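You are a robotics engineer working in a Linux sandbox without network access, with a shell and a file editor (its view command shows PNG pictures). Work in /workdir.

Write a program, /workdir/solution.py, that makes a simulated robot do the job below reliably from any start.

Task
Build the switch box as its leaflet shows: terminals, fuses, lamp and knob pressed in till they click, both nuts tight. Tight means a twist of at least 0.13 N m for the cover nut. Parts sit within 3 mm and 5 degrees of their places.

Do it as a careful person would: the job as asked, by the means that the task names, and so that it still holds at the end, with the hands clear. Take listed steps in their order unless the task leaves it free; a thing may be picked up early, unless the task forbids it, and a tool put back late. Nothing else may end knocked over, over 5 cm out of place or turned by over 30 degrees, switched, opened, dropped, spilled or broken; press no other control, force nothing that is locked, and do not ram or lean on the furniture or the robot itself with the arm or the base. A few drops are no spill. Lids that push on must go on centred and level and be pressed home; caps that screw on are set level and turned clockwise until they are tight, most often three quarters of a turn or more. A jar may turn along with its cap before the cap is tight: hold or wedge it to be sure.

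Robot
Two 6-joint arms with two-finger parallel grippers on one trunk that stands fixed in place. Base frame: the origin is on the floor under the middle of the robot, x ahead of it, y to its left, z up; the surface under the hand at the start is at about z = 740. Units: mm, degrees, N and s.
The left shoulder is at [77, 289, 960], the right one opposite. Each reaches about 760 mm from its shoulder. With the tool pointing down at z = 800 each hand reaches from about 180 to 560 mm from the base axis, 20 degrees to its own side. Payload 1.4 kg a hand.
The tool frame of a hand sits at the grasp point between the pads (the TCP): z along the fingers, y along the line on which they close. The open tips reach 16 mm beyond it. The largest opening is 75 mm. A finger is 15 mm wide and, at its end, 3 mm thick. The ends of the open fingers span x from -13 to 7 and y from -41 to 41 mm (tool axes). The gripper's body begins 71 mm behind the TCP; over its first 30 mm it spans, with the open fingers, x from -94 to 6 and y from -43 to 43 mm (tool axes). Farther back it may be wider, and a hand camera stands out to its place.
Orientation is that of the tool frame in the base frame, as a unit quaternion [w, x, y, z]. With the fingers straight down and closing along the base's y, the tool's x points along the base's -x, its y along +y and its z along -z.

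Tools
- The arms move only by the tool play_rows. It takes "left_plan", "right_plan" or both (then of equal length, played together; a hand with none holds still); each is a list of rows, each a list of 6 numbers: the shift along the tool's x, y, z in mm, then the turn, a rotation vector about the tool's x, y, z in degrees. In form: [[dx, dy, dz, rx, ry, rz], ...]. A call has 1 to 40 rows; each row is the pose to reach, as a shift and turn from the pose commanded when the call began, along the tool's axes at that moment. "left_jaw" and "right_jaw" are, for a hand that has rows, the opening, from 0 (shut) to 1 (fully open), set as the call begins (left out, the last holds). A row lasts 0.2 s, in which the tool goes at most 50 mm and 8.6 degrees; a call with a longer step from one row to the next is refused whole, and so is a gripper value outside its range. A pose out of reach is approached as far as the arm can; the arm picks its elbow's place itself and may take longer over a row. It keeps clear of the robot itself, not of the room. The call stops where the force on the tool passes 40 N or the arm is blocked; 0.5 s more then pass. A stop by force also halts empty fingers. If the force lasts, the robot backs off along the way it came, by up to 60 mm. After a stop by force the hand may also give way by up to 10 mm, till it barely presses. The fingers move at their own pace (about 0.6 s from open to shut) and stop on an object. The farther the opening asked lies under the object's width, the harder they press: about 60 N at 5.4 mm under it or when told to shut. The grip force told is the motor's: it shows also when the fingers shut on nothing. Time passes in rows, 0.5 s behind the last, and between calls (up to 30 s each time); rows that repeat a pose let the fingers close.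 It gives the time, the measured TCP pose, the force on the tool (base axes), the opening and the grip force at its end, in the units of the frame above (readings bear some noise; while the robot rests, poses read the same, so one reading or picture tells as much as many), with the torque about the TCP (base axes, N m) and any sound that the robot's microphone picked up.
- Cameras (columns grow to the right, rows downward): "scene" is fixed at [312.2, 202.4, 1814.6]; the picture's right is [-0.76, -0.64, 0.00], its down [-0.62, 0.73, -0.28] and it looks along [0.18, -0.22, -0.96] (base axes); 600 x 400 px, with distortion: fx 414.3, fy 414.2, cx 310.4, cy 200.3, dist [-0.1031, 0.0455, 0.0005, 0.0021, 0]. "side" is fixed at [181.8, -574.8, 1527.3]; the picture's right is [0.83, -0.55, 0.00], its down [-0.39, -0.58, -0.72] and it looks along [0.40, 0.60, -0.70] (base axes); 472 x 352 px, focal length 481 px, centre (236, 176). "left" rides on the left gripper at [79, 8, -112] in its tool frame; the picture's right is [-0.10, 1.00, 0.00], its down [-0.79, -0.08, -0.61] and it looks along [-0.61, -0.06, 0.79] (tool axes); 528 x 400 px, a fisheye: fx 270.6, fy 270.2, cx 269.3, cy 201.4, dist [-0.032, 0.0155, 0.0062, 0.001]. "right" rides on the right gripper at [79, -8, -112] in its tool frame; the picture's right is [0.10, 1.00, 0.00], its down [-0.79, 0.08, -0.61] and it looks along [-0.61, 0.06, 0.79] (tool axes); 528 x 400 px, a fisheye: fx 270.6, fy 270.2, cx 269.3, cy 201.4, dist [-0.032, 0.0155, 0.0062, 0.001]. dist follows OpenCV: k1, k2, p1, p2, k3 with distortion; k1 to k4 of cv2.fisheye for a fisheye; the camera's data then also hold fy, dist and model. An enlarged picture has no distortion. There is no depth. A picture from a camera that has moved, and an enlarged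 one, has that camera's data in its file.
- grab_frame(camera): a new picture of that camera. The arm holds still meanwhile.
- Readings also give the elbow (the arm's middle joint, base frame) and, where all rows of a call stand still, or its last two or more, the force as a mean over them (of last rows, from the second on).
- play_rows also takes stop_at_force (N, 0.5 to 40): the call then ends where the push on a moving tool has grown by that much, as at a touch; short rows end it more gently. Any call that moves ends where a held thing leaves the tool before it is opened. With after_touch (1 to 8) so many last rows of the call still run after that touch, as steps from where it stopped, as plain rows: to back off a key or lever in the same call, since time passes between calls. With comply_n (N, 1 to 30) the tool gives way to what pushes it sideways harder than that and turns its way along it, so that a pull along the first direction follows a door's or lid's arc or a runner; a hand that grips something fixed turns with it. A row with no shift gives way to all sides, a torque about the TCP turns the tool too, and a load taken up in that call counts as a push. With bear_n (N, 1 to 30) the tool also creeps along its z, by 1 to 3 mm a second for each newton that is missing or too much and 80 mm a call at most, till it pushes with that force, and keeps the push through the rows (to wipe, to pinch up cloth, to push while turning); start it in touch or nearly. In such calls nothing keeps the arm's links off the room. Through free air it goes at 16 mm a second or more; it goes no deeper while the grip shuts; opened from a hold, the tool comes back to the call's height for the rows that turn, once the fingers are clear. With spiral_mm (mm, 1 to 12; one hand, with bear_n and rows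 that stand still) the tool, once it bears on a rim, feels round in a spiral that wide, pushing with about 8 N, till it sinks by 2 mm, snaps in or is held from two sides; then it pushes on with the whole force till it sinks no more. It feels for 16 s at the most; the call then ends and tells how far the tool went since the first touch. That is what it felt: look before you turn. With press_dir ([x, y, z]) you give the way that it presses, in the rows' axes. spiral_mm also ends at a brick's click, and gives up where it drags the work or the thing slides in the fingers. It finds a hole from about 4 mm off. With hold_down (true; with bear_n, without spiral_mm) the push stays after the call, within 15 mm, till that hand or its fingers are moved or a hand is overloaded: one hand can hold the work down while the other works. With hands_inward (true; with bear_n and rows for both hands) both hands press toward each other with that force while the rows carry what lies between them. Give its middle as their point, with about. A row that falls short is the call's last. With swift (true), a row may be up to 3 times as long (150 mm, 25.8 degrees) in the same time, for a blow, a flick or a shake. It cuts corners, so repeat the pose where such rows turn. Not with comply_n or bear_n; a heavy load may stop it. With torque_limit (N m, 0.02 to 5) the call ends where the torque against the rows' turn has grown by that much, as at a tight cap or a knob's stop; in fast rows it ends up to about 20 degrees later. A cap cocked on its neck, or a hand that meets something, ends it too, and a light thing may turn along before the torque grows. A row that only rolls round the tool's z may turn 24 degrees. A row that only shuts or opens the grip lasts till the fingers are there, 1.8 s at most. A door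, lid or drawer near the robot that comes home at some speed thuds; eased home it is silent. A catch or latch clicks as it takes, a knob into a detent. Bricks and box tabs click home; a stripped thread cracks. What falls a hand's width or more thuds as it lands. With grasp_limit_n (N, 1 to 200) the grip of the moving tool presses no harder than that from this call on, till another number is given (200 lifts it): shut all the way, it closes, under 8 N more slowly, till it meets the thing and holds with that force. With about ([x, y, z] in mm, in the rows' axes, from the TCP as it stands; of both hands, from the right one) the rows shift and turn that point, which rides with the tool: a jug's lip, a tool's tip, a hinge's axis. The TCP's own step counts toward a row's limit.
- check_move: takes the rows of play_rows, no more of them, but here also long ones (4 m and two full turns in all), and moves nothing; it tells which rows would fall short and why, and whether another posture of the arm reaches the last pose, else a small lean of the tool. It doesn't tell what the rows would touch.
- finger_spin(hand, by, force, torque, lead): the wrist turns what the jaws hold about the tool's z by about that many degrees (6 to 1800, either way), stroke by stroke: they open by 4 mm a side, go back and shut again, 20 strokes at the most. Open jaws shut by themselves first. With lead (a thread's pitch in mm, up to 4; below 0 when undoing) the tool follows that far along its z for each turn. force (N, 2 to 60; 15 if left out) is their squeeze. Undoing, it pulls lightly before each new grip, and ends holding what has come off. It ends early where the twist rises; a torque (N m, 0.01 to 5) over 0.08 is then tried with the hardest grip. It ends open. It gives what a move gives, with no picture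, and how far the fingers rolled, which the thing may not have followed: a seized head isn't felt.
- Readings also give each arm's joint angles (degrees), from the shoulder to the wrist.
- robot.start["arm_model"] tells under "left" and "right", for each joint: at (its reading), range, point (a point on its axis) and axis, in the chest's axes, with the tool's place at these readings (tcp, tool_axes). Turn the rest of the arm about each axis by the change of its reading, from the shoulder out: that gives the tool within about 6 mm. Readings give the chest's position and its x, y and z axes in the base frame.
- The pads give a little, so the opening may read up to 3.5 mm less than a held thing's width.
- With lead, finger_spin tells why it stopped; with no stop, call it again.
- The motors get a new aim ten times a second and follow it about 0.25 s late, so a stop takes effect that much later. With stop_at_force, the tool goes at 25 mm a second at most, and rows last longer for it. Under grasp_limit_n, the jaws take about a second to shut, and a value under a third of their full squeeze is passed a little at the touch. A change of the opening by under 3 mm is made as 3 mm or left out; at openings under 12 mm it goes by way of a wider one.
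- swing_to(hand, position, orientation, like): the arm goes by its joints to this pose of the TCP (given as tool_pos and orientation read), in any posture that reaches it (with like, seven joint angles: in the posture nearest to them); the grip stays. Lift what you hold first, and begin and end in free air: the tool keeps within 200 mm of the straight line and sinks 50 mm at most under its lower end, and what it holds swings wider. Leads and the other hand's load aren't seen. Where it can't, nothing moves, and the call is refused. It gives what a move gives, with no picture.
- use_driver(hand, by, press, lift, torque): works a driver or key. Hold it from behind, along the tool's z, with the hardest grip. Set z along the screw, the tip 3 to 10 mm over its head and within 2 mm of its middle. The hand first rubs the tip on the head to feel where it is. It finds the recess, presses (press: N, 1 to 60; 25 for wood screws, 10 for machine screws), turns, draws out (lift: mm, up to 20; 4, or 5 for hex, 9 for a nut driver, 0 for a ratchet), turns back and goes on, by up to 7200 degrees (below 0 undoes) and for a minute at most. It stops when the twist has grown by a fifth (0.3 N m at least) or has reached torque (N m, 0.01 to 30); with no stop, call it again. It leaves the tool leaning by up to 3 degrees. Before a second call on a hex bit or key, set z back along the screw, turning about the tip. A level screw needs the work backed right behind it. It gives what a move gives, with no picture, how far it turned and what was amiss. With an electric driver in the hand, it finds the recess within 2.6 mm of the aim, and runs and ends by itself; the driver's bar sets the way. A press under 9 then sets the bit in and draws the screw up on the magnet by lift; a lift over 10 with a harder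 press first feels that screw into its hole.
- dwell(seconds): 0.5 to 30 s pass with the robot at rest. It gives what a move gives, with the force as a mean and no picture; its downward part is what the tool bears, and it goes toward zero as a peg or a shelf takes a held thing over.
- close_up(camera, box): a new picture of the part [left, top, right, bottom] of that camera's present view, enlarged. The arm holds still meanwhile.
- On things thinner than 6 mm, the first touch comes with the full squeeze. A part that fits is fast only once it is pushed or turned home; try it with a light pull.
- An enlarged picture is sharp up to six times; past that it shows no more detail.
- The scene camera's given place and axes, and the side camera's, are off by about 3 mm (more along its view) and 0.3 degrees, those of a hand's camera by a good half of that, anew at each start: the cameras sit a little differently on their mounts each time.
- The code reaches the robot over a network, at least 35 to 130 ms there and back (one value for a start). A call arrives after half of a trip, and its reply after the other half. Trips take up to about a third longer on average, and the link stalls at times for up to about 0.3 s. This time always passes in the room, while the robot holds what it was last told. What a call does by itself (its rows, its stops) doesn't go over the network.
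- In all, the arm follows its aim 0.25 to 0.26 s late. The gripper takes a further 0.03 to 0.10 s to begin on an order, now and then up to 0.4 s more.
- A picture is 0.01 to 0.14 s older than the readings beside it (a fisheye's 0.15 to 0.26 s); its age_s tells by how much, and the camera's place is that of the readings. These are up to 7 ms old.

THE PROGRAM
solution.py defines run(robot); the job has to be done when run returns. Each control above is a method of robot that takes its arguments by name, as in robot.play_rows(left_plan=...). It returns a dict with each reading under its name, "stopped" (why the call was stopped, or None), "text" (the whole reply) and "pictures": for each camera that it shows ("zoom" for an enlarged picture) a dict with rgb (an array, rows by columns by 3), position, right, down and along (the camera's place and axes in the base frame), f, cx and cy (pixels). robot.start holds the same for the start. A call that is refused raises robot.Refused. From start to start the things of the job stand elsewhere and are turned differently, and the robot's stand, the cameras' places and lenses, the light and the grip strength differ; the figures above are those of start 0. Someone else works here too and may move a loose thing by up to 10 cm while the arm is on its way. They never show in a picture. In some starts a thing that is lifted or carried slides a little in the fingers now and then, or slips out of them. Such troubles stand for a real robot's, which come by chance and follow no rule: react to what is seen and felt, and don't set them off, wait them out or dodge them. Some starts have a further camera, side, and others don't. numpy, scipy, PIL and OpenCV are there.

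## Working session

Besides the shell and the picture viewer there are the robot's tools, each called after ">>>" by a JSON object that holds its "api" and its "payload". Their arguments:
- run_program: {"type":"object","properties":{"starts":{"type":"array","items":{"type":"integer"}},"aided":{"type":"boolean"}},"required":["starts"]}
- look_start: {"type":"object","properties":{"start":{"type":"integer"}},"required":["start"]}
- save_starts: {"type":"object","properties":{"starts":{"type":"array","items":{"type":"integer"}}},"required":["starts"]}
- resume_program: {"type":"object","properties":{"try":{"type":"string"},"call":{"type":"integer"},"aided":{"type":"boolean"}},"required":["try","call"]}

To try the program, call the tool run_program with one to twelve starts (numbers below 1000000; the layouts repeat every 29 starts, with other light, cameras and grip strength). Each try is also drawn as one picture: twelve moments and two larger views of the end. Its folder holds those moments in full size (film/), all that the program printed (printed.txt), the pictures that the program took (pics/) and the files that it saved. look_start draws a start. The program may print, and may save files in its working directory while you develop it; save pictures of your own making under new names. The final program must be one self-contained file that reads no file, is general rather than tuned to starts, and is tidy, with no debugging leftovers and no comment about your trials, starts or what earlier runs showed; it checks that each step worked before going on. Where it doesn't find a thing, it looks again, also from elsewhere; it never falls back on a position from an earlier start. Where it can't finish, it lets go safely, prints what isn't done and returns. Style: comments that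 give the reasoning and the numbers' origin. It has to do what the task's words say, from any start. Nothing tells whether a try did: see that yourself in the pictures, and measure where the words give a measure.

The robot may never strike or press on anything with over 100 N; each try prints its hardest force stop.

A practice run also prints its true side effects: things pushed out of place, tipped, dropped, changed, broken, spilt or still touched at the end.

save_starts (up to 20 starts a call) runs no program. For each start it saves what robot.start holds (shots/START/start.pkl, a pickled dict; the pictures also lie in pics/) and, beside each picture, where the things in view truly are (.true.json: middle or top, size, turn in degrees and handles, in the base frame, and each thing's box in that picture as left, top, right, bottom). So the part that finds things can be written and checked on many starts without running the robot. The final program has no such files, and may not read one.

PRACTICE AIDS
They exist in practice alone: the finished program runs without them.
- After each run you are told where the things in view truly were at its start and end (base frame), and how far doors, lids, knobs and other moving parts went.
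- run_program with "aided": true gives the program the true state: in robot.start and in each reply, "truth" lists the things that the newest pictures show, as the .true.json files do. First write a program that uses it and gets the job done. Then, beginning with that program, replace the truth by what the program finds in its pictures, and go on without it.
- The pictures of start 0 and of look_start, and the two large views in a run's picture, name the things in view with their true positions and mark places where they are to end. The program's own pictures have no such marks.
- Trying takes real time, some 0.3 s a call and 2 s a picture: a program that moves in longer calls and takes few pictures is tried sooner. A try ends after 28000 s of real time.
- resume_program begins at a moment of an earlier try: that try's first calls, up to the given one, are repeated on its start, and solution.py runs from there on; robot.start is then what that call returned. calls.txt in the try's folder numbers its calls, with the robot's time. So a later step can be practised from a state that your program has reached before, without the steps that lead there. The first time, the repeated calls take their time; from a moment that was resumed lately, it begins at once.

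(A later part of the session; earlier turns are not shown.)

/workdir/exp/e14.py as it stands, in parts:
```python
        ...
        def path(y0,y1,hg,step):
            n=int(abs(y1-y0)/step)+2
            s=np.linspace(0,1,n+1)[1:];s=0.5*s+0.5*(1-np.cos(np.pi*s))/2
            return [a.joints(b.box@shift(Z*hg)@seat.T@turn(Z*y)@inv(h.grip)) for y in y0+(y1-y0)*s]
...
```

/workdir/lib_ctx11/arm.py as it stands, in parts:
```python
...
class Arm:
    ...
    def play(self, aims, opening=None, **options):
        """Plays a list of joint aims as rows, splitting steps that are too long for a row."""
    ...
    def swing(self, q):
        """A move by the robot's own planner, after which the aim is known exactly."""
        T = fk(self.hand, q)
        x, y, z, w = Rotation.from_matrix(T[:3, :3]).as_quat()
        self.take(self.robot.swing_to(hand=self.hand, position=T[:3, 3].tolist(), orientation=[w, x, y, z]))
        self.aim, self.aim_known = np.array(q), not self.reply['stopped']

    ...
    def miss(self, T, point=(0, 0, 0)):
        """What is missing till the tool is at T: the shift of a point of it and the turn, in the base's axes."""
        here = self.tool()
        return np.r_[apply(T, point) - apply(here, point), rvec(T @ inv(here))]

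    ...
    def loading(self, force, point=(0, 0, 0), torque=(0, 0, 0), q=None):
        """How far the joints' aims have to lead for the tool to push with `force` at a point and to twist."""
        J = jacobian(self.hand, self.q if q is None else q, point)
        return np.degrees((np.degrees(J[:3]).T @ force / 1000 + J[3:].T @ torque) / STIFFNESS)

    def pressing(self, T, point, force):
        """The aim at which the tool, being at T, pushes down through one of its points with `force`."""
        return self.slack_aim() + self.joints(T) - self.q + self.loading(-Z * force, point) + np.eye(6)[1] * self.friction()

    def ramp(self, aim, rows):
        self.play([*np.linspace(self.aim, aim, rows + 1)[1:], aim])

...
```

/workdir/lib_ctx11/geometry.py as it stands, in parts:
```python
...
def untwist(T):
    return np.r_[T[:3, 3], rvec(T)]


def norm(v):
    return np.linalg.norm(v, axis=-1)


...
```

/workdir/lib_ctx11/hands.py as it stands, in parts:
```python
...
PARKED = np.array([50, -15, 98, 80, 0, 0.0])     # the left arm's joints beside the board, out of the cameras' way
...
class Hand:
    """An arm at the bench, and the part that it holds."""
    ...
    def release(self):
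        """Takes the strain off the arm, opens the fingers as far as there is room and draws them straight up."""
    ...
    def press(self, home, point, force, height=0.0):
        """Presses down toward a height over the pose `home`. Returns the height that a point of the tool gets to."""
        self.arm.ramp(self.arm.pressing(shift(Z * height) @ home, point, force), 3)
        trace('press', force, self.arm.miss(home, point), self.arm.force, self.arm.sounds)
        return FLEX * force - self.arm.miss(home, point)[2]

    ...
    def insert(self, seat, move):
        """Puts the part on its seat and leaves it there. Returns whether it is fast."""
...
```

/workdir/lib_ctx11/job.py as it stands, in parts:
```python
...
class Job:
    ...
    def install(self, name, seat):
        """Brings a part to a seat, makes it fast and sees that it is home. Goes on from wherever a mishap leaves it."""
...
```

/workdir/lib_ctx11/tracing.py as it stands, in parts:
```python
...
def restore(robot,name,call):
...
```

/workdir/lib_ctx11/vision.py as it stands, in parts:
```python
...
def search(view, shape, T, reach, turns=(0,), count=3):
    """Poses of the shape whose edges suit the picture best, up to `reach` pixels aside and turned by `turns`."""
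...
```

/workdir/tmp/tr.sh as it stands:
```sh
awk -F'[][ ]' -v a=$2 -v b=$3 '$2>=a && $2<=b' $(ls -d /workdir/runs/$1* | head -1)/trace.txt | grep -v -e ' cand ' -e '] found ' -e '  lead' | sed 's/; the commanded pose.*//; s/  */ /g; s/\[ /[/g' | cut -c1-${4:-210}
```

```bash
cd /workdir && bash tmp/tr.sh 034_start85 163 169 200 | grep -v settle; echo; bash tmp/tr.sh 036_start42 631 636 200| grep -v settle; echo;  bash tmp/tr.sh 037_start62 814 819 200| grep -v settle;  echo; bash tmp/tr.sh 037_start30 82 87 200| grep -v settle; echo;  bash tmp/tr.sh 037_start30 595 600 200| grep -v settle
```

```text
[163 475s] play l 3 [-18.51 55.95 61.7 57.78 -0.2 106.1 ] [0.11 -2.01 -0.04 -0.96 0.27 -0.01] [-1.3 0.9 0.2] 0.00 
[164 476s] play l 3 [-18.51 55.94 61.7 57.28 -0.6 106.1 ] [0.01 -2.02 -0.14 -0.46 -0.59 -0.01] [0.3 -0.8 0.2] 0.00 
[165 477s] play l 3 [-18.5 55.89 61.8 57.31 -0.8 106.1 ] [-0.01 -2. -0.24 -0.04 -0.56 -0.6 ] [-4. 1.5 -0.3] 0.00 
[166 480s] play l 5 [-18.48 56.86 60.8 57.92 -1. 106.1 ] [-0.01 0.79 0.87 -0.62 0.15 -0.01] [-5.4 0.8 5. ] 0.00 
[167 484s] play l 4 [-18.5 57.44 60.3 58.38 -0.8 106.1 ] [-0.01 2.78 3.46 -0.04 2.25 0.09] [-2.1 0.2 12.3] 0.00 
[167 484s] press 8 [0.53 0.43 3.32 -0.04 -1.02 0.19] [-2.1 0.2 12.3] [] 
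[168 488s] play l 4 [-18.58 57.57 60.59 58.3 -0.8 106.1 ] [0.05 4.83 4.4 0.95 3.87 0.02] [1.9 -0.3 19.4] 0.00 
[168 488s] press 14 [1.64 -0.11 5.29 -0.12 -1.28 0.17] [1.9 -0.3 19.4] [] 
[169 492s] play l 4 [-18.56 57.8 61.09 57.99 -0.79 106.1 ] [-0.08 6.77 5.19 2.08 5.42 -0.05] [-0.4 1.3 23.6] 0.00 
[169 492s] press 20 [3.94 -0.83 9.32 -0.28 -1.74 0.18] [-0.4 1.3 23.6] ['heard: snap'] 

[631 2002s] play r 3 [43.58 55.79 59.49 29.6 2.79 3.9 ] [-0. -0.26 -0.16 -1.14 -0.09 -0.01] [-1.2 -2.1 -0.5] 0.00 
[632 2005s] play r 5 [43.59 56.27 59.49 29.6 2.8 3.9 ] [-0.02 1.54 -0.16 -0.15 -0.09 -0.01] [-3.7 -4.4 2.5] 0.00 
[633 2008s] play r 4 [43.65 56.43 59.61 29.7 2.71 3.9 ] [-0.17 4.72 1.39 4.37 -0.07 -0.59] [-1.3 -1.9 11. ] 0.00 
[633 2008s] press 8 [2.38 2.47 2.85 0.81 -0.13 -0.47] [-1.3 -1.9 11. ] [] 
[634 2012s] play r 4 [43.56 56.72 59.42 30.31 2.79 4. ] [-0.03 6.93 3.17 7.26 -0.31 -0.7 ] [-3.4 -3.2 15.5] 0.00 
[634 2012s] press 14 [3.89 3.77 5.56 1.25 -0.57 -0.58] [-3.4 -3.2 15.5] [] 
[635 2016s] play r 4 [43.58 56.53 59.44 29.82 2.79 3.7 ] [-0.13 9.59 4.66 11.03 -0.46 -0.39] [1.6 0.9 4.5] 0.00 stopped in row 4 (right hand): the arm was blocked (hand on something outside)
[636 2018s] play r 2 [43.58 56.38 59.38 29.69 2.79 3.7 ] [-0.01 -0.1 -0.11 -0. -0.09 -0.01] [1.8 1.8 3.1] 0.00 

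[814 2649s] play r 3 [46.37 56.29 58.19 30.8 -9.41 -11.3 ] [-0.01 -0.34 -0.15 -1.15 -0. -0.03] [0.2 2.1 0.8] 0.00 
[815 2650s] play r 5 [46.39 56.69 58.19 30.89 -9.4 -11.4 ] [-0.05 1.44 -0.15 -0.15 -0.02 0.08] [-2.9 -3.4 3. ] 0.00 
[816 2653s] play r 4 [46.49 56.73 58.51 30.8 -9.2 -11.4 ] [-0.19 4.79 1.17 4.48 0.51 -0.68] [1.3 1. 12.8] 0.00 
[816 2653s] press 8 [3.11 2.75 2.23 0.69 -0.39 -0.62] [1.3 1. 12.8] [] 
[817 2655s] play r 4 [46.5 56.87 58.59 31.2 -9.1 -11.4 ] [-0.08 7.15 2.67 7.52 1.01 -0.71] [-1.1 -0.9 16.1] 0.00 
[817 2655s] press 14 [4.81 4.25 4.73 1.07 -0.83 -0.64] [-1.1 -0.9 16.1] [] 
[818 2659s] play r 4 [46.46 56.64 58.33 30.81 -9.31 -11.5 ] [-0.04 9.86 4.46 11.15 1.79 -0.65] [-0.6 1.2 3.6] 0.00 stopped in row 4 (right hand): the arm was blocked (hand on something outside)
[819 2661s] play r 2 [46.44 56.55 58.27 30.79 -9.39 -11.5 ] [-0.02 -0.23 -0.09 -0.03 0.06 -0.02] [0.1 -0.4 2.9] 0.00 

[82 261s] play l 5 [-21.84 62.52 55.21 47.9 -34.61 -66.3 ] [0.02 1.84 -0.64 0.31 0.11 0.01] [-2.7 0.5 1.1] 39.10 
[82 261s] landed [0. 0. 0.] [0.79 -0.85 -5.32 -0.49 -0.01 0.35] [-2.7 0.5 1.1] [-21.84 62.52 55.21 47.9 -34.61 -66.3 ] 
[83 265s] play l 4 [-21.74 62.99 55.41 47.32 -34.41 -66.3 ] [-0.03 4.2 2.17 1.01 2.45 0.47] [1.8 -0.1 10.5] 39.10 
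[83 265s] press 8 [0.83 -1.06 -0.39 -0.59 -0.06 0.34] [1.8 -0.1 10.5] [] 
[84 270s] play l 4 [-21.73 63.08 55.51 47.33 -34.31 -66.29] [0.07 6.41 3.37 2.46 4.68 0.48] [-1.8 -0.1 16. ] 39.10 
[84 270s] press 14 [1.62 -1.53 0.98 -0.71 -0.23 0.33] [-1.8 -0.1 16. ] [] 
[85 275s] play l 4 [-21.75 63.28 55.51 47.62 -34.22 -66.39] [0.11 8.49 4.65 3.54 6.85 0.58] [-2.8 0.3 22.4] 39.10 
[85 275s] press 20 [3.17 -2.49 3.05 -0.94 -0.58 0.38] [-2.8 0.3 22.4] [] 
[86 280s] play l 4 [-21.81 63.61 56.47 47.17 -34.1 -66.21] [0.15 10.42 4.94 5.15 8.96 0.34] [2.7 -0.3 28.2] 39.10 
[86 280s] press 26 [7.48 -4.78 10.59 -1.37 -1.41 0.23] [2.7 -0.3 28.2] ['heard: snap'] 
[87 288s] play l 7 [-21.89 62.71 55.87 46.67 -34.69 -66.21] [0.07 0.82 0.46 0.49 0.6 0.01] [4.5 -0.7 3.7] 39.10 

[595 2074s] play r 4 [41.34 59.53 52.4 45.38 -5.92 -9.1 ] [0.07 1.85 -0.83 1.99 -0.19 0.04] [-5.1 -6. 0.1] 26.30 
[595 2074s] press 2 [0.37 0.23 -0.9 -0.17 -0.12 0.09] [-5.1 -6. 0.1] [] 
[596 2078s] play r 4 [41.36 59.72 52.31 45.6 -5.91 -9. ] [0.02 4.37 1.59 2.42 0.22 -0.12] [-5.4 -5.1 8.5] 26.30 
[596 2078s] press 8 [1.18 1.01 0.7 0.06 -0.36 0.05] [-5.4 -5.1 8.5] [] 
[597 2082s] play r 4 [41.45 59.71 52.6 45.49 -5.91 -9. ] [-0.05 6.73 2.68 4.41 0.62 -0.13] [0.9 0.5 15.5] 26.30 
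[597 2082s] press 14 [1.71 1.56 1.82 0.15 -0.46 0.06] [0.9 0.5 15.5] [] 
[598 2087s] play r 4 [41.55 60.03 52.22 46.11 -5.88 -9. ] [-0.05 8.75 4.48 5.65 0.98 -0.18] [-2.8 -2.3 22.7] 26.30 
[598 2087s] press 20 [3.66 2.18 3.65 0.51 -0.91 -0.02] [-2.8 -2.3 22.7] [] 
[599 2091s] play r 4 [41.42 60.47 50.98 46.49 -5.9 -9.1 ] [0.11 10.62 7.01 6.83 1.38 -0.15] [2.1 1.9 5. ] 26.30 stopped in row 4 (right hand): the arm was blocked
[600 2095s] play r 2 [41.47 60.33 51.02 46.4 -6.01 -9.1 ] [-0.07 -0.05 -0.18 0.06 0.01 -0.06] [-0.3 -0.2 2.2] 26.30 
```

```bash
cd /workdir && ls runs/037_start67/ckpt && cat > exp/e20.py <<'E'
import sys;sys.path.insert(0,'/workdir/lib')
import job,hands,tracing,numpy as np
from tracing import *
from hands import *
def press_home(self,seat,home,point):
    arm=self.arm
    self.press(home,point,8);base=arm.aim.copy()
    for F,hold in ((14,2),(18,2),(22,2),(26,2),(30,2),(34,2),(34,4)):
        top=base+arm.loading(-Z*(F-8),point)
        n=int((F-8)/5)+1
        try:
            arm.play([*np.linspace(base,top,n+1)[1:],*[top]*hold,*np.linspace(top,base,n+1)[1:],base])
        except Blocked as b:
            print(F,b);arm.ramp(arm.pressing(home,point,8),3);base=arm.aim.copy()
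        print(F,hold,'lead',norm((fk(arm.hand,top)-fk(arm.hand,arm.q))[:3,3]).round(),arm.miss(home,point).round(1),arm.force,arm.sounds)
    print(arm.reply['text'])
    self.release();raise SystemExit
hands.Hand.press_home=press_home
def run(robot):
    j=restore(robot,'037_start67',45);j.troubles=job.Mishap,job.Blocked,robot.Refused
    part,seat=j.steps[0]
    try: j.install(part.name,seat)
    except SystemExit: pass
E
cp exp/e20.py solution.py
```

```text
0045.pkl
```

>>> {"api": "resume_program", "payload": {"try": "037_start67", "call": 45}}

```text
start 67: the program ran to its end; ended at 139 s after 30 calls; force stops 0; side effects: none; picture: runs/038_start67/film.png
truly, at the start (base frame, mm): cable grommet middle [415.0, 149.0, 765.0], turned -90.0 degrees; cable grommet middle [406.0, -5.0, 765.0], turned -62.0 degrees; cover panel middle [606.0, 195.0, 776.0], turned -90.0 degrees; grey terminal middle [615.0, -375.0, 747.0], turned 91.0 degrees; blue terminal middle [370.0, -255.0, 759.0], turned -180.0 degrees; green terminal middle [434.0, -237.0, 759.0], turned -60.0 degrees; fuse carrier middle [330.0, -172.0, 749.0], turned 23.0 degrees; cover nut middle [474.0, 294.0, 759.0], turned -53.0 degrees; fuse carrier middle [551.0, -233.0, 761.0], turned -80.0 degrees; cover nut middle [371.0, -180.0, 759.0], turned 99.0 degrees; pilot lamp middle [556.0, -325.0, 768.0], turned 90.0 degrees; fluted knob middle [617.0, -223.0, 760.0], turned 87.0 degrees; switch box middle [521.0, -30.0, 781.0], turned -90.0 degrees; assembly board middle [521.0, -30.0, 752.0], turned -90.0 degrees
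truly, at the end (base frame, mm): cable grommet middle [415.0, 149.0, 765.0], turned -90.0 degrees; cable grommet middle [406.0, -5.0, 765.0], turned -62.0 degrees; cover panel middle [606.0, 195.0, 776.0], turned -90.0 degrees; grey terminal middle [615.0, -375.0, 747.0], turned 91.0 degrees; blue terminal middle [370.0, -255.0, 759.0], turned -180.0 degrees; green terminal middle [533.0, -16.0, 771.0], turned -89.0 degrees; fuse carrier middle [330.0, -172.0, 749.0], turned 23.0 degrees; cover nut middle [474.0, 294.0, 759.0], turned -53.0 degrees; fuse carrier middle [551.0, -233.0, 761.0], turned -80.0 degrees; cover nut middle [371.0, -180.0, 759.0], turned 99.0 degrees; pilot lamp middle [556.0, -325.0, 768.0], turned 90.0 degrees; fluted knob middle [617.0, -223.0, 760.0], turned 87.0 degrees; switch box middle [517.0, -32.0, 781.0], turned -89.0 degrees; assembly board middle [521.0, -30.0, 752.0], turned -90.0 degrees; switch box leaflet middle [840.0, -42.0, 873.0], turned -95.0 degrees; folded work shirt middle [490.0, 496.0, 769.0], turned -89.0 degrees
14 2 lead 111.0 [ 1.5  1.1  2.4  0.3 -0.8  0.4] [-1.7 -0.8 10.2] []
18 2 lead 140.0 [ 1.3  1.   2.4  0.3 -0.7  0.3] [-0.6  0.1  9.7] []
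22 2 lead 168.0 [ 1.6  0.8  2.6  0.2 -0.8  0.3] [-1.5 -1.4  9.4] []
26 2 lead 196.0 [ 1.5  0.6  2.7  0.2 -0.8  0.3] [ 0.3 -0.3  9.9] []
30 stopped in row 7 (right hand): the arm was blocked; the commanded pose is now the measured one
30 2 lead 221.0 [ 1.9  1.1  4.5  0.3 -0.8  0.2] [-2.9 -0.6 11.5] ['heard: snap']
34 stopped in row 7 (right hand): the arm was blocked; the commanded pose is now the measured one
34 2 lead 247.0 [ 1.6  1.1  4.6  0.5 -0.8 -0.3] [-6.9 -2.5 12.7] ['heard: snap']
34 stopped in row 7 (right hand): the arm was blocked; the commanded pose is now the measured one
34 4 lead 245.0 [ 1.9  1.1  4.9  0.4 -0.8 -0.2] [-3.5 -1.7 12.8] ['heard: snap']
time_s: 133.9
left_tool_pos: [196.0, 462.4, 1062.5]
left_orientation: [0.137, -0.418, 0.896, 0.064]
left_force: [-0.1, -0.4, 0.1]
left_wrist_torque: [0.02, 0.01, 0.02]
left_gripper_width: 74.9
left_gripper_force: 0.1
left_joint angles: [-50.0, -16.1, 0.0, 98.7, 80.0, 90.0, 0.1]
left_elbow: [26.1, 259.0, 1213.8]
right_tool_pos: [534.5, -16.3, 793.9]
right_orientation: [-0.355, 0.65, -0.593, -0.317]
right_force: [-3.5, -1.7, 12.8]
right_wrist_torque: [0.02, -0.11, -0.07]
right_gripper_width: 38.9
right_gripper_force: 55.5
right_joint angles: [19.8, 56.7, 0.0, 75.1, 20.2, 38.3, -61.6]
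right_elbow: [285.9, -218.8, 1105.0]
right joints allow a turn about the tool's z of: [180.0, -50.0]
chest position: [-0.2, -0.1, 960.0]
chest axes: [[1.0, 0.0, 0.0002], [0.0, 1.0, 0.0], [-0.0002, 0.0, 1.0]]
stops so far: 3
```

```bash
cd /workdir && bash tmp/tr.sh 037_start62 115 125 220; echo; bash tmp/tr.sh 037_start62 203 212 220; echo;  bash tmp/tr.sh 037_start45 308 317 220
```

```text
[115 339s] play r 37 [-49.53 -15.96 97.67 79.84 -0.32 -0.09] [-0.84 -0.71 0.87 0.68 -0.32 -0.36] [2.7 -1.2 1.6] 0.00 
[117 346s] play l 39 [-67.75 44.92 84.59 22.39 35.48 51.8 ] [-1.61 1.94 -1.17 -1.26 1.18 0.88] [-1.6 4.6 -0.1] 54.00 
[118 347s] refit blue terminal 236 0.77 1.94 [334.72 -160.47 747.84] [0.81 0.34 0.84] [0.21 -0.85 0.8 ] [50.89 49.62 -18.95 51.47 3.8 2.74 14.73 -11.3 ] #27
[119 349s] play l 11 [-67.77 47.14 85.51 18.53 36.42 52.59] [-2.32 4.76 0.56 -3.13 1.86 1.04] [0.8 -1.4 1.3] 54.00 
[119 349s] settle 0 [-6.8 -8.98 -6.74 0.63 -0.22 -0.56] 
[120 350s] play l 3 [-67.67 47.17 85.48 18.39 36.41 52.6 ] [-2.01 4.34 -0.05 -2.46 0.05 0.84] [-0.2 2.2 0.4] 54.00 
[120 350s] settle 1 [-6.82 -8.54 -6.75 0.69 -0.2 -0.54] 
[121 352s] play l 3 [-67.62 47.18 85.48 18.39 36.4 52.6 ] [-1.93 4.33 -0.09 -2.43 0.06 0.83] [-0.4 1.8 1.3] 54.00 
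[121 352s] settle 2 [-6.75 -8.5 -6.73 0.69 -0.21 -0.54] 
[122 353s] play l 3 [-67.53 47.18 85.48 18.39 36.39 52.5 ] [-1.96 4.33 -0.09 -2.43 0.04 0.93] [-0.3 1.3 0.4] 54.00 
[122 353s] settle 3 [-6.64 -8.49 -6.73 0.66 -0.2 -0.5 ] 
[123 355s] play l 15 [-67.49 49.19 86.31 15.71 36.81 52.7 ] [-2.31 4.64 -1.39 -2.52 1.47 0.95] [-1. 4.2 0.5] 54.00 
[123 355s] settle 0 [-5.34 -7.17 -12.54 0.47 -0.06 -0.52] 
[124 356s] play l 3 [-67.42 49.18 86.36 15.27 36.69 52.61] [-2.07 4.28 -0.14 -2.3 0.16 0.13] [0.8 -1.2 0.8] 54.00 
[124 356s] settle 1 [-5.54 -6.57 -12.71 0.6 -0.01 -0.49] 
[125 357s] play l 3 [-67.32 49.16 86.47 15.09 36.7 52.5 ] [-2.09 4.27 -0.2 -2.2 0.04 0.14] [1. -1.5 0.9] 54.00 
[125 357s] settle 2 [-5.94 -6.77 -12.64 0.61 0. -0.51] 
[125 357s] at grasp [-15.41 -5.12 -25.28 1.53 0.01 -1.27] 
[125 357s] TROUBLE blue terminal the fingers meet something at the blue terminal 

[203 568s] play l 35 [-37.05 39.58 67.78 59.69 22.69 -70.4 ] [-40.96 27.29 -16.11 -8.6 10.93 -31.37] [-5.2 4.1 -1.9] 54.30 
[204 570s] play l 19 [-77.41 65.68 52.1 51.71 32.7 -101.4 ] [-0.61 1.19 -0.43 -0.61 0.91 -0.37] [-2.1 8.2 0.3] 54.30 
[205 571s] refit blue terminal 177 0.91 0.94 [323.84 -206.47 747.84] [1.93 1.06 0.84] [0.22 -0.33 -0.01] [59.69 59.67 60.21 59.64 -3.09 29.52 29.51 29.51] #33
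[206 572s] play l 10 [-77.43 66.23 52.08 50.92 32.82 -101.4 ] [-0.9 5.76 -1.24 -2.94 1.2 -0.61] [0.2 0.9 1.6] 54.30 
[206 572s] settle 0 [-1.05 -5.47 -9.4 1.05 -0.02 -0.31] 
[207 573s] play l 3 [-77.46 66.31 52.1 50.79 32.8 -101.4 ] [-0.69 5.17 -0.1 -2.61 0.1 -0.74] [0.6 2. 0.3] 54.30 
[207 573s] settle 1 [-0.89 -5.15 -9.23 1.07 -0.02 -0.29] 
[208 573s] play l 3 [-77.47 66.31 52.1 50.69 32.8 -101.4 ] [-0.69 5.16 -0.09 -2.54 0.09 -0.74] [0.5 1.6 1.4] 54.30 
[208 573s] settle 2 [-0.9 -4.93 -9.23 1.11 -0.01 -0.29] 
[209 574s] play l 3 [-77.47 66.36 52.09 50.51 32.82 -101.5 ] [-0.68 5.1 -0.08 -2.36 0.07 -0.64] [0.2 1.1 2. ] 54.30 
[209 574s] settle 3 [-0.99 -4.49 -9.16 1.15 0.01 -0.24] 
[210 576s] play l 17 [-77.55 68.51 52.09 48.09 34. -101.4 ] [-0.79 5.34 -1.46 -1.79 -0.04 -0.6 ] [-0.1 5.7 1.2] 54.30 
[210 576s] settle 0 [-1.85 -3.34 -18.42 0.95 0.49 -0.25] 
[211 577s] play l 3 [-77.56 68.52 52.09 48.08 34. -101.41] [-0.67 4.9 -0.09 -1.86 -1.58 0.05] [0.3 4.6 1. ] 54.30 
[211 577s] settle 1 [-1.8 -3.3 -18.38 0.95 0.48 -0.25] 
[212 578s] play l 3 [-77.57 68.6 52.11 48.11 34.01 -101.4 ] [-0.66 4.82 -0.11 -1.89 -1.59 0.04] [0.2 3.9 1.2] 54.30 
[212 578s] settle 2 [-1.76 -3.41 -17.97 0.9 0.48 -0.25] 
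[212 578s] at grasp [-6.01 4.53 -35.95 2.25 1.19 -0.62] 
[212 578s] TROUBLE blue terminal the fingers meet something at the blue terminal 

[309 978s] play r 40 [72.8 62.15 53.44 46.02 -54.19 -72.7 ] [0.35 1.16 -0.62 -0.72 -0.98 -0.28] [-1.2 -7.2 0.8] 26.90 
[310 979s] refit cable grommet 201 0.76 1.78 [348.51 185.83 758.19] [-0.03 -0.11 2. ] [-0.21 0.22 -0.03] [49.49 51.51 -0.49 16.62 13.3 20.59 -0.61 -11.96] #68
[311 980s] play r 8 [72.92 65.05 52.11 45.88 -54.08 -72.61] [0.53 2.64 -1.71 -0.64 0.7 -0.56] [-0.8 -8.6 0.2] 26.90 
[311 980s] settle 0 [-0.81 2.85 -2.05 -0.1 0.07 0.09] 
[312 981s] play r 3 [72.79 64.91 52.68 44.67 -53.89 -72.51] [0.1 2.18 -0.66 -0.07 1.41 -0.05] [-0.5 2.6 0.4] 26.90 
[312 981s] settle 1 [-0.98 1.08 -1.7 -0.44 0.12 0.03] 
[313 982s] play r 3 [72.7 64.89 53.48 44.18 -53.8 -72.4 ] [0.07 1.89 -0.89 0.36 1.31 -0.05] [-0.3 3.5 1. ] 26.90 
[313 982s] settle 2 [-0.58 1.63 -0.78 -0.29 0.04 -0. ] 
[314 983s] play r 3 [72.68 64.89 53.5 44.01 -53.81 -72.2 ] [-0. 1.56 -0.12 -0.78 1.28 0.52] [0.3 4.2 1.2] 26.90 
[314 983s] settle 3 [-0.64 1.39 -0.78 -0.28 0.06 -0.06] 
[315 985s] play r 11 [72.93 67.49 52.87 42.57 -53.89 -72.31] [0.29 3.23 -2.71 0.42 0.78 -0.78] [-0.5 -8.1 1.4] 26.90 
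[315 985s] settle 0 [-0.65 2.21 -4.85 -0.21 0.1 -0. ] 
[316 986s] play r 3 [72.74 67.43 53.31 41.3 -53.61 -72.1 ] [0.17 2.25 -0.53 0.02 1.33 -0.16] [0.2 1.6 0.7] 26.90 
[316 986s] settle 1 [-0.65 0.45 -4.19 -0.53 0.11 -0.09] 
[317 987s] play r 3 [72.69 67.42 53.38 41.27 -53.59 -71.91] [0.02 2.09 -0.16 -0.11 1.18 0.46] [0.4 0.7 0.5] 26.90 
[317 987s] settle 2 [-0.55 0.56 -4.03 -0.45 0.09 -0.14] 
[317 987s] at grasp [-1.91 -1.48 -8.05 -1.13 0.22 -0.36] 
[317 987s] TROUBLE cable grommet the fingers meet something at the cable grommet 
```

```bash
cd /workdir && grep -h "at grasp" runs/03[4-7]*/trace.txt | sed 's/.*at grasp //; s/[][]//g' | awk '{n=sqrt($1*$1+$2*$2+$3*$3); printf "%.1f z=%.1f\n", n,$3}' | sort -n | awk '{printf "%s | ", $0} NR%10==0{print ""}'
```

```text
0.1 z=-0.0 | 0.1 z=0.1 | 0.2 z=0.0 | 0.3 z=-0.0 | 0.3 z=0.2 | 0.3 z=0.2 | 0.4 z=0.4 | 0.5 z=-0.1 | 0.5 z=-0.2 | 0.5 z=0.0 | 
0.5 z=0.2 | 0.5 z=0.5 | 0.6 z=-0.4 | 0.6 z=0.2 | 0.6 z=0.4 | 0.6 z=0.5 | 0.6 z=0.6 | 0.7 z=-0.3 | 0.7 z=-0.4 | 0.7 z=-0.4 | 
0.7 z=-0.6 | 0.7 z=-0.6 | 0.7 z=-0.6 | 0.7 z=-0.6 | 0.7 z=-0.6 | 0.7 z=0.0 | 0.7 z=0.1 | 0.7 z=0.3 | 0.8 z=-0.0 | 0.8 z=-0.0 | 
0.8 z=-0.3 | 0.8 z=-0.6 | 0.8 z=-0.6 | 0.8 z=-0.6 | 0.8 z=-0.7 | 0.8 z=-0.7 | 0.8 z=0.0 | 0.8 z=0.1 | 0.8 z=0.2 | 0.8 z=0.2 | 
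0.8 z=0.3 | 0.8 z=0.6 | 0.8 z=0.7 | 0.8 z=0.7 | 0.8 z=0.8 | 0.9 z=-0.4 | 0.9 z=-0.9 | 0.9 z=0.2 | 0.9 z=0.5 | 0.9 z=0.6 | 
0.9 z=0.8 | 0.9 z=0.8 | 1.0 z=-0.5 | 1.0 z=-0.8 | 1.0 z=-0.8 | 1.0 z=0.2 | 1.0 z=0.4 | 1.0 z=0.5 | 1.0 z=0.7 | 1.0 z=0.8 | 
1.0 z=0.9 | 1.0 z=0.9 | 1.0 z=1.0 | 1.1 z=-0.0 | 1.1 z=-0.3 | 1.1 z=-0.4 | 1.1 z=-0.7 | 1.1 z=-0.8 | 1.1 z=-1.0 | 1.1 z=-1.0 | 
1.1 z=-1.0 | 1.1 z=0.6 | 1.1 z=0.8 | 1.1 z=0.9 | 1.1 z=0.9 | 1.1 z=0.9 | 1.2 z=-0.4 | 1.2 z=-1.0 | 1.2 z=-1.0 | 1.2 z=0.1 | 
1.2 z=0.4 | 1.2 z=0.6 | 1.2 z=0.6 | 1.2 z=1.0 | 1.2 z=1.1 | 1.2 z=1.2 | 1.3 z=-0.3 | 1.3 z=-0.3 | 1.3 z=-0.5 | 1.3 z=-1.0 | 
1.3 z=-1.1 | 1.3 z=-1.3 | 1.3 z=0.1 | 1.3 z=0.6 | 1.3 z=0.6 | 1.3 z=1.0 | 1.3 z=1.2 | 1.4 z=-1.1 | 1.4 z=-1.2 | 1.4 z=-1.2 | 
1.4 z=-1.3 | 1.4 z=-1.4 | 1.4 z=0.1 | 1.4 z=1.1 | 1.4 z=1.2 | 1.5 z=-0.8 | 1.5 z=-0.9 | 1.5 z=-1.0 | 1.5 z=-1.4 | 1.5 z=0.3 | 
1.5 z=0.6 | 1.5 z=1.1 | 1.5 z=1.2 | 1.6 z=-0.1 | 1.6 z=-0.8 | 1.6 z=-1.0 | 1.6 z=-1.4 | 1.6 z=-1.4 | 1.6 z=-1.4 | 1.6 z=-1.6 | 
1.6 z=-1.6 | 1.6 z=0.5 | 1.6 z=1.2 | 1.6 z=1.4 | 1.6 z=1.5 | 1.6 z=1.5 | 1.7 z=-1.1 | 1.7 z=-1.3 | 1.7 z=-1.5 | 1.7 z=-1.6 | 
1.7 z=-1.7 | 1.7 z=0.0 | 1.7 z=0.7 | 1.7 z=1.3 | 1.7 z=1.6 | 1.8 z=-0.3 | 1.8 z=-0.7 | 1.8 z=-0.8 | 1.8 z=-1.1 | 1.8 z=-1.2 | 
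1.8 z=-1.2 | 1.8 z=-1.5 | 1.8 z=-1.5 | 1.8 z=-1.6 | 1.8 z=-1.7 | 1.8 z=1.2 | 1.8 z=1.4 | 1.8 z=1.7 | 1.9 z=-0.4 | 1.9 z=-0.7 | 
1.9 z=-0.9 | 1.9 z=-1.1 | 1.9 z=-1.3 | 1.9 z=-1.7 | 1.9 z=-1.9 | 1.9 z=1.1 | 1.9 z=1.2 | 1.9 z=1.4 | 1.9 z=1.6 | 2.0 z=-0.8 | 
2.0 z=-1.6 | 2.0 z=-1.6 | 2.0 z=-1.7 | 2.0 z=-1.9 | 2.0 z=1.0 | 2.0 z=1.1 | 2.1 z=-1.6 | 2.1 z=-1.7 | 2.1 z=-2.0 | 2.1 z=0.8 | 
2.1 z=1.4 | 2.1 z=1.6 | 2.1 z=1.7 | 2.1 z=1.9 | 2.2 z=-1.1 | 2.2 z=-1.2 | 2.2 z=-1.8 | 2.2 z=-1.8 | 2.2 z=-1.9 | 2.2 z=-2.2 | 
2.2 z=1.4 | 2.2 z=1.9 | 2.2 z=1.9 | 2.3 z=-0.9 | 2.3 z=-1.6 | 2.3 z=-1.7 | 2.3 z=-1.7 | 2.4 z=-1.9 | 2.4 z=1.9 | 2.5 z=-1.4 | 
2.5 z=0.9 | 2.6 z=1.9 | 2.6 z=2.0 | 2.7 z=-1.6 | 2.7 z=-1.7 | 2.7 z=-1.8 | 2.7 z=0.2 | 2.7 z=2.3 | 2.8 z=-1.6 | 2.9 z=-1.5 | 
2.9 z=-1.8 | 2.9 z=1.7 | 3.1 z=1.9 | 3.4 z=-2.5 | 3.9 z=2.2 | 4.2 z=-2.9 | 4.4 z=-3.0 | 4.5 z=-2.8 | 5.1 z=-3.4 | 8.4 z=-8.1 | 
9.3 z=-6.3 | 13.0 z=-3.0 | 24.9 z=-24.4 | 30.0 z=-25.3 | 32.4 z=-30.8 | 36.7 z=-36.0 | 
```

```bash
cd /workdir && cat > exp/e21.py <<'E'
import sys;sys.path.insert(0,'/workdir/lib')
from hands import *
np.set_printoptions(precision=1,suppress=True,linewidth=200)
def run(robot):
    arms={h:Arm(robot,h) for h in SIDE}
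    for h,a in arms.items(): a.swing(PARKED*[SIDE[h],1,1,1,1,1])
    a=arms['left'];a.swing(np.array([-30,30,80,50,0,0.]))
    def check(qs):
        rows=[untwist(inv(fk('left',a.aim))@fk('left',q)).tolist() for q in qs]
        r=robot.check_move(left_plan=rows);return r
    for q in ([-69.4,53.4,86.3,12.9,36.7,52.6],[-78,73.4,52,46.2,32.4,-101],[-72.7,69.5,53.2,41.2,52.4,71.5]):
        q=np.array(q);r=check([a.aim+(q-a.aim)*s for s in np.linspace(0,1,21)[1:]])
        print(q,{k:v for k,v in r.items() if k not in('text','pictures')},r['text'][:900],'\n')
E
cp exp/e21.py solution.py
```

```text
(no output)
```

>>> {"api": "run_program", "payload": {"starts": [62]}}

```text
start 62: the program ran to its end; ended at 5 s after 6 calls; force stops 0; side effects: none; picture: runs/039_start62/film.png
truly, at the start (base frame, mm): cable grommet middle [433.0, 115.0, 765.0], turned 141.0 degrees; cable grommet middle [484.0, 311.0, 765.0], turned -60.0 degrees; cover panel middle [606.0, 295.0, 776.0], turned -90.0 degrees; grey terminal middle [624.0, -101.0, 759.0], turned -156.0 degrees; blue terminal middle [332.0, -158.0, 747.0], turned 170.0 degrees; green terminal middle [433.0, -144.0, 759.0], turned 75.0 degrees; fuse carrier middle [556.0, -105.0, 768.0], turned -90.0 degrees; cover nut middle [389.0, 342.0, 759.0], turned -80.0 degrees; fuse carrier middle [491.0, -138.0, 761.0], turned 89.0 degrees; cover nut middle [345.0, -87.0, 751.0], turned 86.0 degrees; pilot lamp middle [556.0, -225.0, 768.0], turned 90.0 degrees; fluted knob middle [381.0, -160.0, 760.0], turned -9.0 degrees; switch box middle [521.0, 70.0, 781.0], turned -90.0 degrees; ear defenders middle [100.0, -800.0, 1001.0], turned 170.0 degrees; assembly board middle [521.0,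 70.0, 752.0], turned -90.0 degrees; safety goggles middle [-100.0, -700.0, 997.0], turned -170.0 degrees
truly, at the end (base frame, mm): cable grommet middle [433.0, 115.0, 765.0], turned 141.0 degrees; cable grommet middle [484.0, 311.0, 765.0], turned -60.0 degrees; cover panel middle [606.0, 295.0, 776.0], turned -90.0 degrees; grey terminal middle [624.0, -101.0, 759.0], turned -156.0 degrees; blue terminal middle [332.0, -158.0, 747.0], turned 170.0 degrees; green terminal middle [433.0, -144.0, 759.0], turned 75.0 degrees; fuse carrier middle [556.0, -105.0, 768.0], turned -90.0 degrees; cover nut middle [389.0, 342.0, 759.0], turned -80.0 degrees; fuse carrier middle [491.0, -138.0, 761.0], turned 89.0 degrees; cover nut middle [345.0, -87.0, 751.0], turned 86.0 degrees; pilot lamp middle [556.0, -225.0, 768.0], turned 90.0 degrees; fluted knob middle [381.0, -160.0, 760.0], turned -9.0 degrees; switch box middle [521.0, 70.0, 781.0], turned -90.0 degrees; assembly board middle [521.0, 70.0, 752.0], turned -90.0 degrees; ear defenders middle [100.0, -800.0, 1001.0], turned 170.0 degrees; safety goggles middle [-100.0, -700.0, 997.0], turned -170.0 degrees
truly, parts that move: top tool cabinet drawer slides from 0 (shut) to 375 (open) mm: 0 at the start, 0 to 0 on the way, 0 at the end
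[-69.4  53.4  86.3  12.9  36.7  52.6] {'stopped': None, 'left hand would fall short': "row 20 (row 20: the arm would meet the robot's body; short by 15.0 mm and 2.0 degrees; no clear posture reaches the last pose from here; it does with the tool turned by [-11.0, 1.0, -11.0] degrees about the base axes)"} left hand would fall short: row 20 (row 20: the arm would meet the robot's body; short by 15.0 mm and 2.0 degrees; no clear posture reaches the last pose from here; it does with the tool turned by [-11.0, 1.0, -11.0] degrees about the base axes) 

[ -78.    73.4   52.    46.2   32.4 -101. ] {'stopped': None, 'left hand would fall short': "row 20 (row 20: the arm would meet the robot's body; short by 19.0 mm and 6.0 degrees; no clear posture reaches the last pose from here; it does with the tool turned by [-9.0, 10.0, -6.0] degrees about the base axes)"} left hand would fall short: row 20 (row 20: the arm would meet the robot's body; short by 19.0 mm and 6.0 degrees; no clear posture reaches the last pose from here; it does with the tool turned by [-9.0, 10.0, -6.0] degrees about the base axes) 

[-72.7  69.5  53.2  41.2  52.4  71.5] {'stopped': None, 'every row is in reach': ''} every row is in reach
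```

```bash
cd /workdir && cat > exp/e21.py <<'E'
import sys,re,pickle;sys.path.insert(0,'/workdir/lib')
from hands import *
np.set_printoptions(precision=1,suppress=True,linewidth=200)
def run(robot):
    arms={h:Arm(robot,h) for h in SIDE};out=[]
    for h,a in arms.items(): a.swing(PARKED*[SIDE[h],1,1,1,1,1])
    for h,a in arms.items():
        m=SIDE[h];a.swing(np.array([-30*m,30,80,50,0,0.]))
        for sh in (-10,10,25,40,50,60,70,80,90):
            line=f'{h} sh {sh}:'
            for el in (35,50,65,80,95,110,130):
                for lean,yaw in ((25,0),) if h=='right' else ((25,0),(0,0),(25,45)):
                    p=180-sh-el-lean
                    if abs(p)>86 or fk(h,[0,sh,el,p,0,0])[2,3]<700: continue
                    az=np.linspace(-40,-98,30)*m
                    qs=[np.array([z,sh,el,p,yaw,0.]) for z in az]
                    rows=[untwist(inv(fk(h,a.aim))@fk(h,q)).tolist() for q in qs]
                    t=robot.check_move(**{h+'_plan':rows})['text']
                    f=re.search(r'short: rows? (\d+)',t);k=int(f.group(1))-1 if f else None
                    out.append((h,qs,k,t));line+=f' [{el},{lean},{yaw}]'+(f'{az[k]:.0f}'+('' if 'body' in t else '?') if f else '-')
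            print(line)
        a.swing(PARKED*[m,1,1,1,1,1])
    pickle.dump(out,open('body.pkl','wb'))
E
cp exp/e21.py solution.py
```

```text
(no output)
```

>>> {"api": "run_program", "payload": {"starts": [62]}}

```text
start 62: the program ran to its end; ended at 21 s after 129 calls; force stops 0; side effects: none; picture: runs/040_start62/film.png
truly, at the start (base frame, mm): cable grommet middle [433.0, 115.0, 765.0], turned 141.0 degrees; cable grommet middle [484.0, 311.0, 765.0], turned -60.0 degrees; cover panel middle [606.0, 295.0, 776.0], turned -90.0 degrees; grey terminal middle [624.0, -101.0, 759.0], turned -156.0 degrees; blue terminal middle [332.0, -158.0, 747.0], turned 170.0 degrees; green terminal middle [433.0, -144.0, 759.0], turned 75.0 degrees; fuse carrier middle [556.0, -105.0, 768.0], turned -90.0 degrees; cover nut middle [389.0, 342.0, 759.0], turned -80.0 degrees; fuse carrier middle [491.0, -138.0, 761.0], turned 89.0 degrees; cover nut middle [345.0, -87.0, 751.0], turned 86.0 degrees; pilot lamp middle [556.0, -225.0, 768.0], turned 90.0 degrees; fluted knob middle [381.0, -160.0, 760.0], turned -9.0 degrees; switch box middle [521.0, 70.0, 781.0], turned -90.0 degrees; ear defenders middle [100.0, -800.0, 1001.0], turned 170.0 degrees; assembly board middle [521.0, 70.0, 752.0], turned -90.0 degrees; safety goggles middle [-100.0, -700.0, 997.0], turned -170.0 degrees
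truly, at the end (base frame, mm): cable grommet middle [433.0, 115.0, 765.0], turned 141.0 degrees; cable grommet middle [484.0, 311.0, 765.0], turned -60.0 degrees; cover panel middle [606.0, 295.0, 776.0], turned -90.0 degrees; grey terminal middle [624.0, -101.0, 759.0], turned -156.0 degrees; blue terminal middle [332.0, -158.0, 747.0], turned 170.0 degrees; green terminal middle [433.0, -144.0, 759.0], turned 75.0 degrees; fuse carrier middle [556.0, -105.0, 768.0], turned -90.0 degrees; cover nut middle [389.0, 342.0, 759.0], turned -80.0 degrees; fuse carrier middle [491.0, -138.0, 761.0], turned 89.0 degrees; cover nut middle [345.0, -87.0, 751.0], turned 86.0 degrees; pilot lamp middle [556.0, -225.0, 768.0], turned 90.0 degrees; fluted knob middle [381.0, -160.0, 760.0], turned -9.0 degrees; ear defenders middle [100.0, -800.0, 1001.0], turned 170.0 degrees; safety goggles middle [-100.0, -700.0, 997.0], turned -170.0 degrees; top tool cabinet drawer middle [-100.0, -667.0, 872.0], slid to 0.0 (shut 0.0, open 375.0); folded work shirt middle [490.0, 596.0, 769.0], turned -89.0 degrees
truly, parts that move: top tool cabinet drawer slides from 0 (shut) to 375 (open) mm: 0 at the start, 0 to 0 on the way, 0 at the end
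left sh -10: [80,25,0]-94 [80,25,45]- [95,25,0]-94 [95,25,45]- [110,25,0]-94 [110,0,0]- [110,25,45]- [130,25,0]-94 [130,0,0]- [130,25,45]-
left sh 10: [65,25,0]-94 [65,25,45]-98 [80,25,0]-96 [80,25,45]-96 [95,25,0]-96 [95,0,0]-94 [95,25,45]-96 [110,25,0]-96 [110,0,0]-94 [110,25,45]-96 [130,25,0]-64 [130,0,0]-50 [130,25,45]-84
left sh 25: [50,25,0]-98 [50,25,45]-98 [65,25,0]- [65,25,45]- [80,25,0]- [80,0,0]-96 [80,25,45]- [95,25,0]- [95,0,0]-96 [95,25,45]- [110,25,0]-68 [110,0,0]-62 [110,25,45]-86 [130,25,0]-62 [130,0,0]-52 [130,25,45]-68
left sh 40: [35,25,0]-82? [35,25,45]-82? [50,25,0]-84? [50,25,45]-86? [65,25,0]-82? [65,0,0]- [65,25,45]-88? [80,25,0]-74 [80,0,0]-70 [80,25,45]-90? [95,25,0]-70 [95,0,0]-64 [95,25,45]-82 [110,25,0]-68 [110,0,0]-62 [110,25,45]-74
left sh 50: [35,25,0]-82? [35,25,45]-86? [50,25,0]-80? [50,0,0]-86? [50,25,45]-86? [65,25,0]-74 [65,0,0]-70 [65,25,45]-86? [80,25,0]-72 [80,0,0]-68 [80,25,45]-82 [95,25,0]-70 [95,0,0]-68 [95,25,45]-76
left sh 60: [35,25,0]-80? [35,0,0]-86? [35,25,45]-86? [50,25,0]-74 [50,0,0]-72 [50,25,45]-84? [65,25,0]-72 [65,0,0]-70 [65,25,45]-80 [80,25,0]-74 [80,0,0]-72 [80,25,45]-76
left sh 70: [35,25,0]-74 [35,0,0]-72 [35,25,45]-84? [50,25,0]-74 [50,0,0]-70 [50,25,45]-80
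left sh 80: [35,25,0]-76 [35,0,0]-74 [35,25,45]-80
left sh 90:
right sh -10: [80,25,0]94 [95,25,0]94 [110,25,0]94 [130,25,0]94
right sh 10: [65,25,0]94 [80,25,0]96 [95,25,0]96 [110,25,0]96 [130,25,0]62
right sh 25: [50,25,0]98 [65,25,0]- [80,25,0]- [95,25,0]- [110,25,0]68 [130,25,0]62
right sh 40: [35,25,0]82? [50,25,0]84? [65,25,0]84? [80,25,0]74 [95,25,0]70 [110,25,0]68
right sh 50: [35,25,0]82? [50,25,0]80? [65,25,0]74 [80,25,0]72 [95,25,0]70
right sh 60: [35,25,0]80? [50,25,0]74 [65,25,0]72 [80,25,0]74
right sh 70: [35,25,0]74 [50,25,0]74
right sh 80: [35,25,0]76
right sh 90:
```

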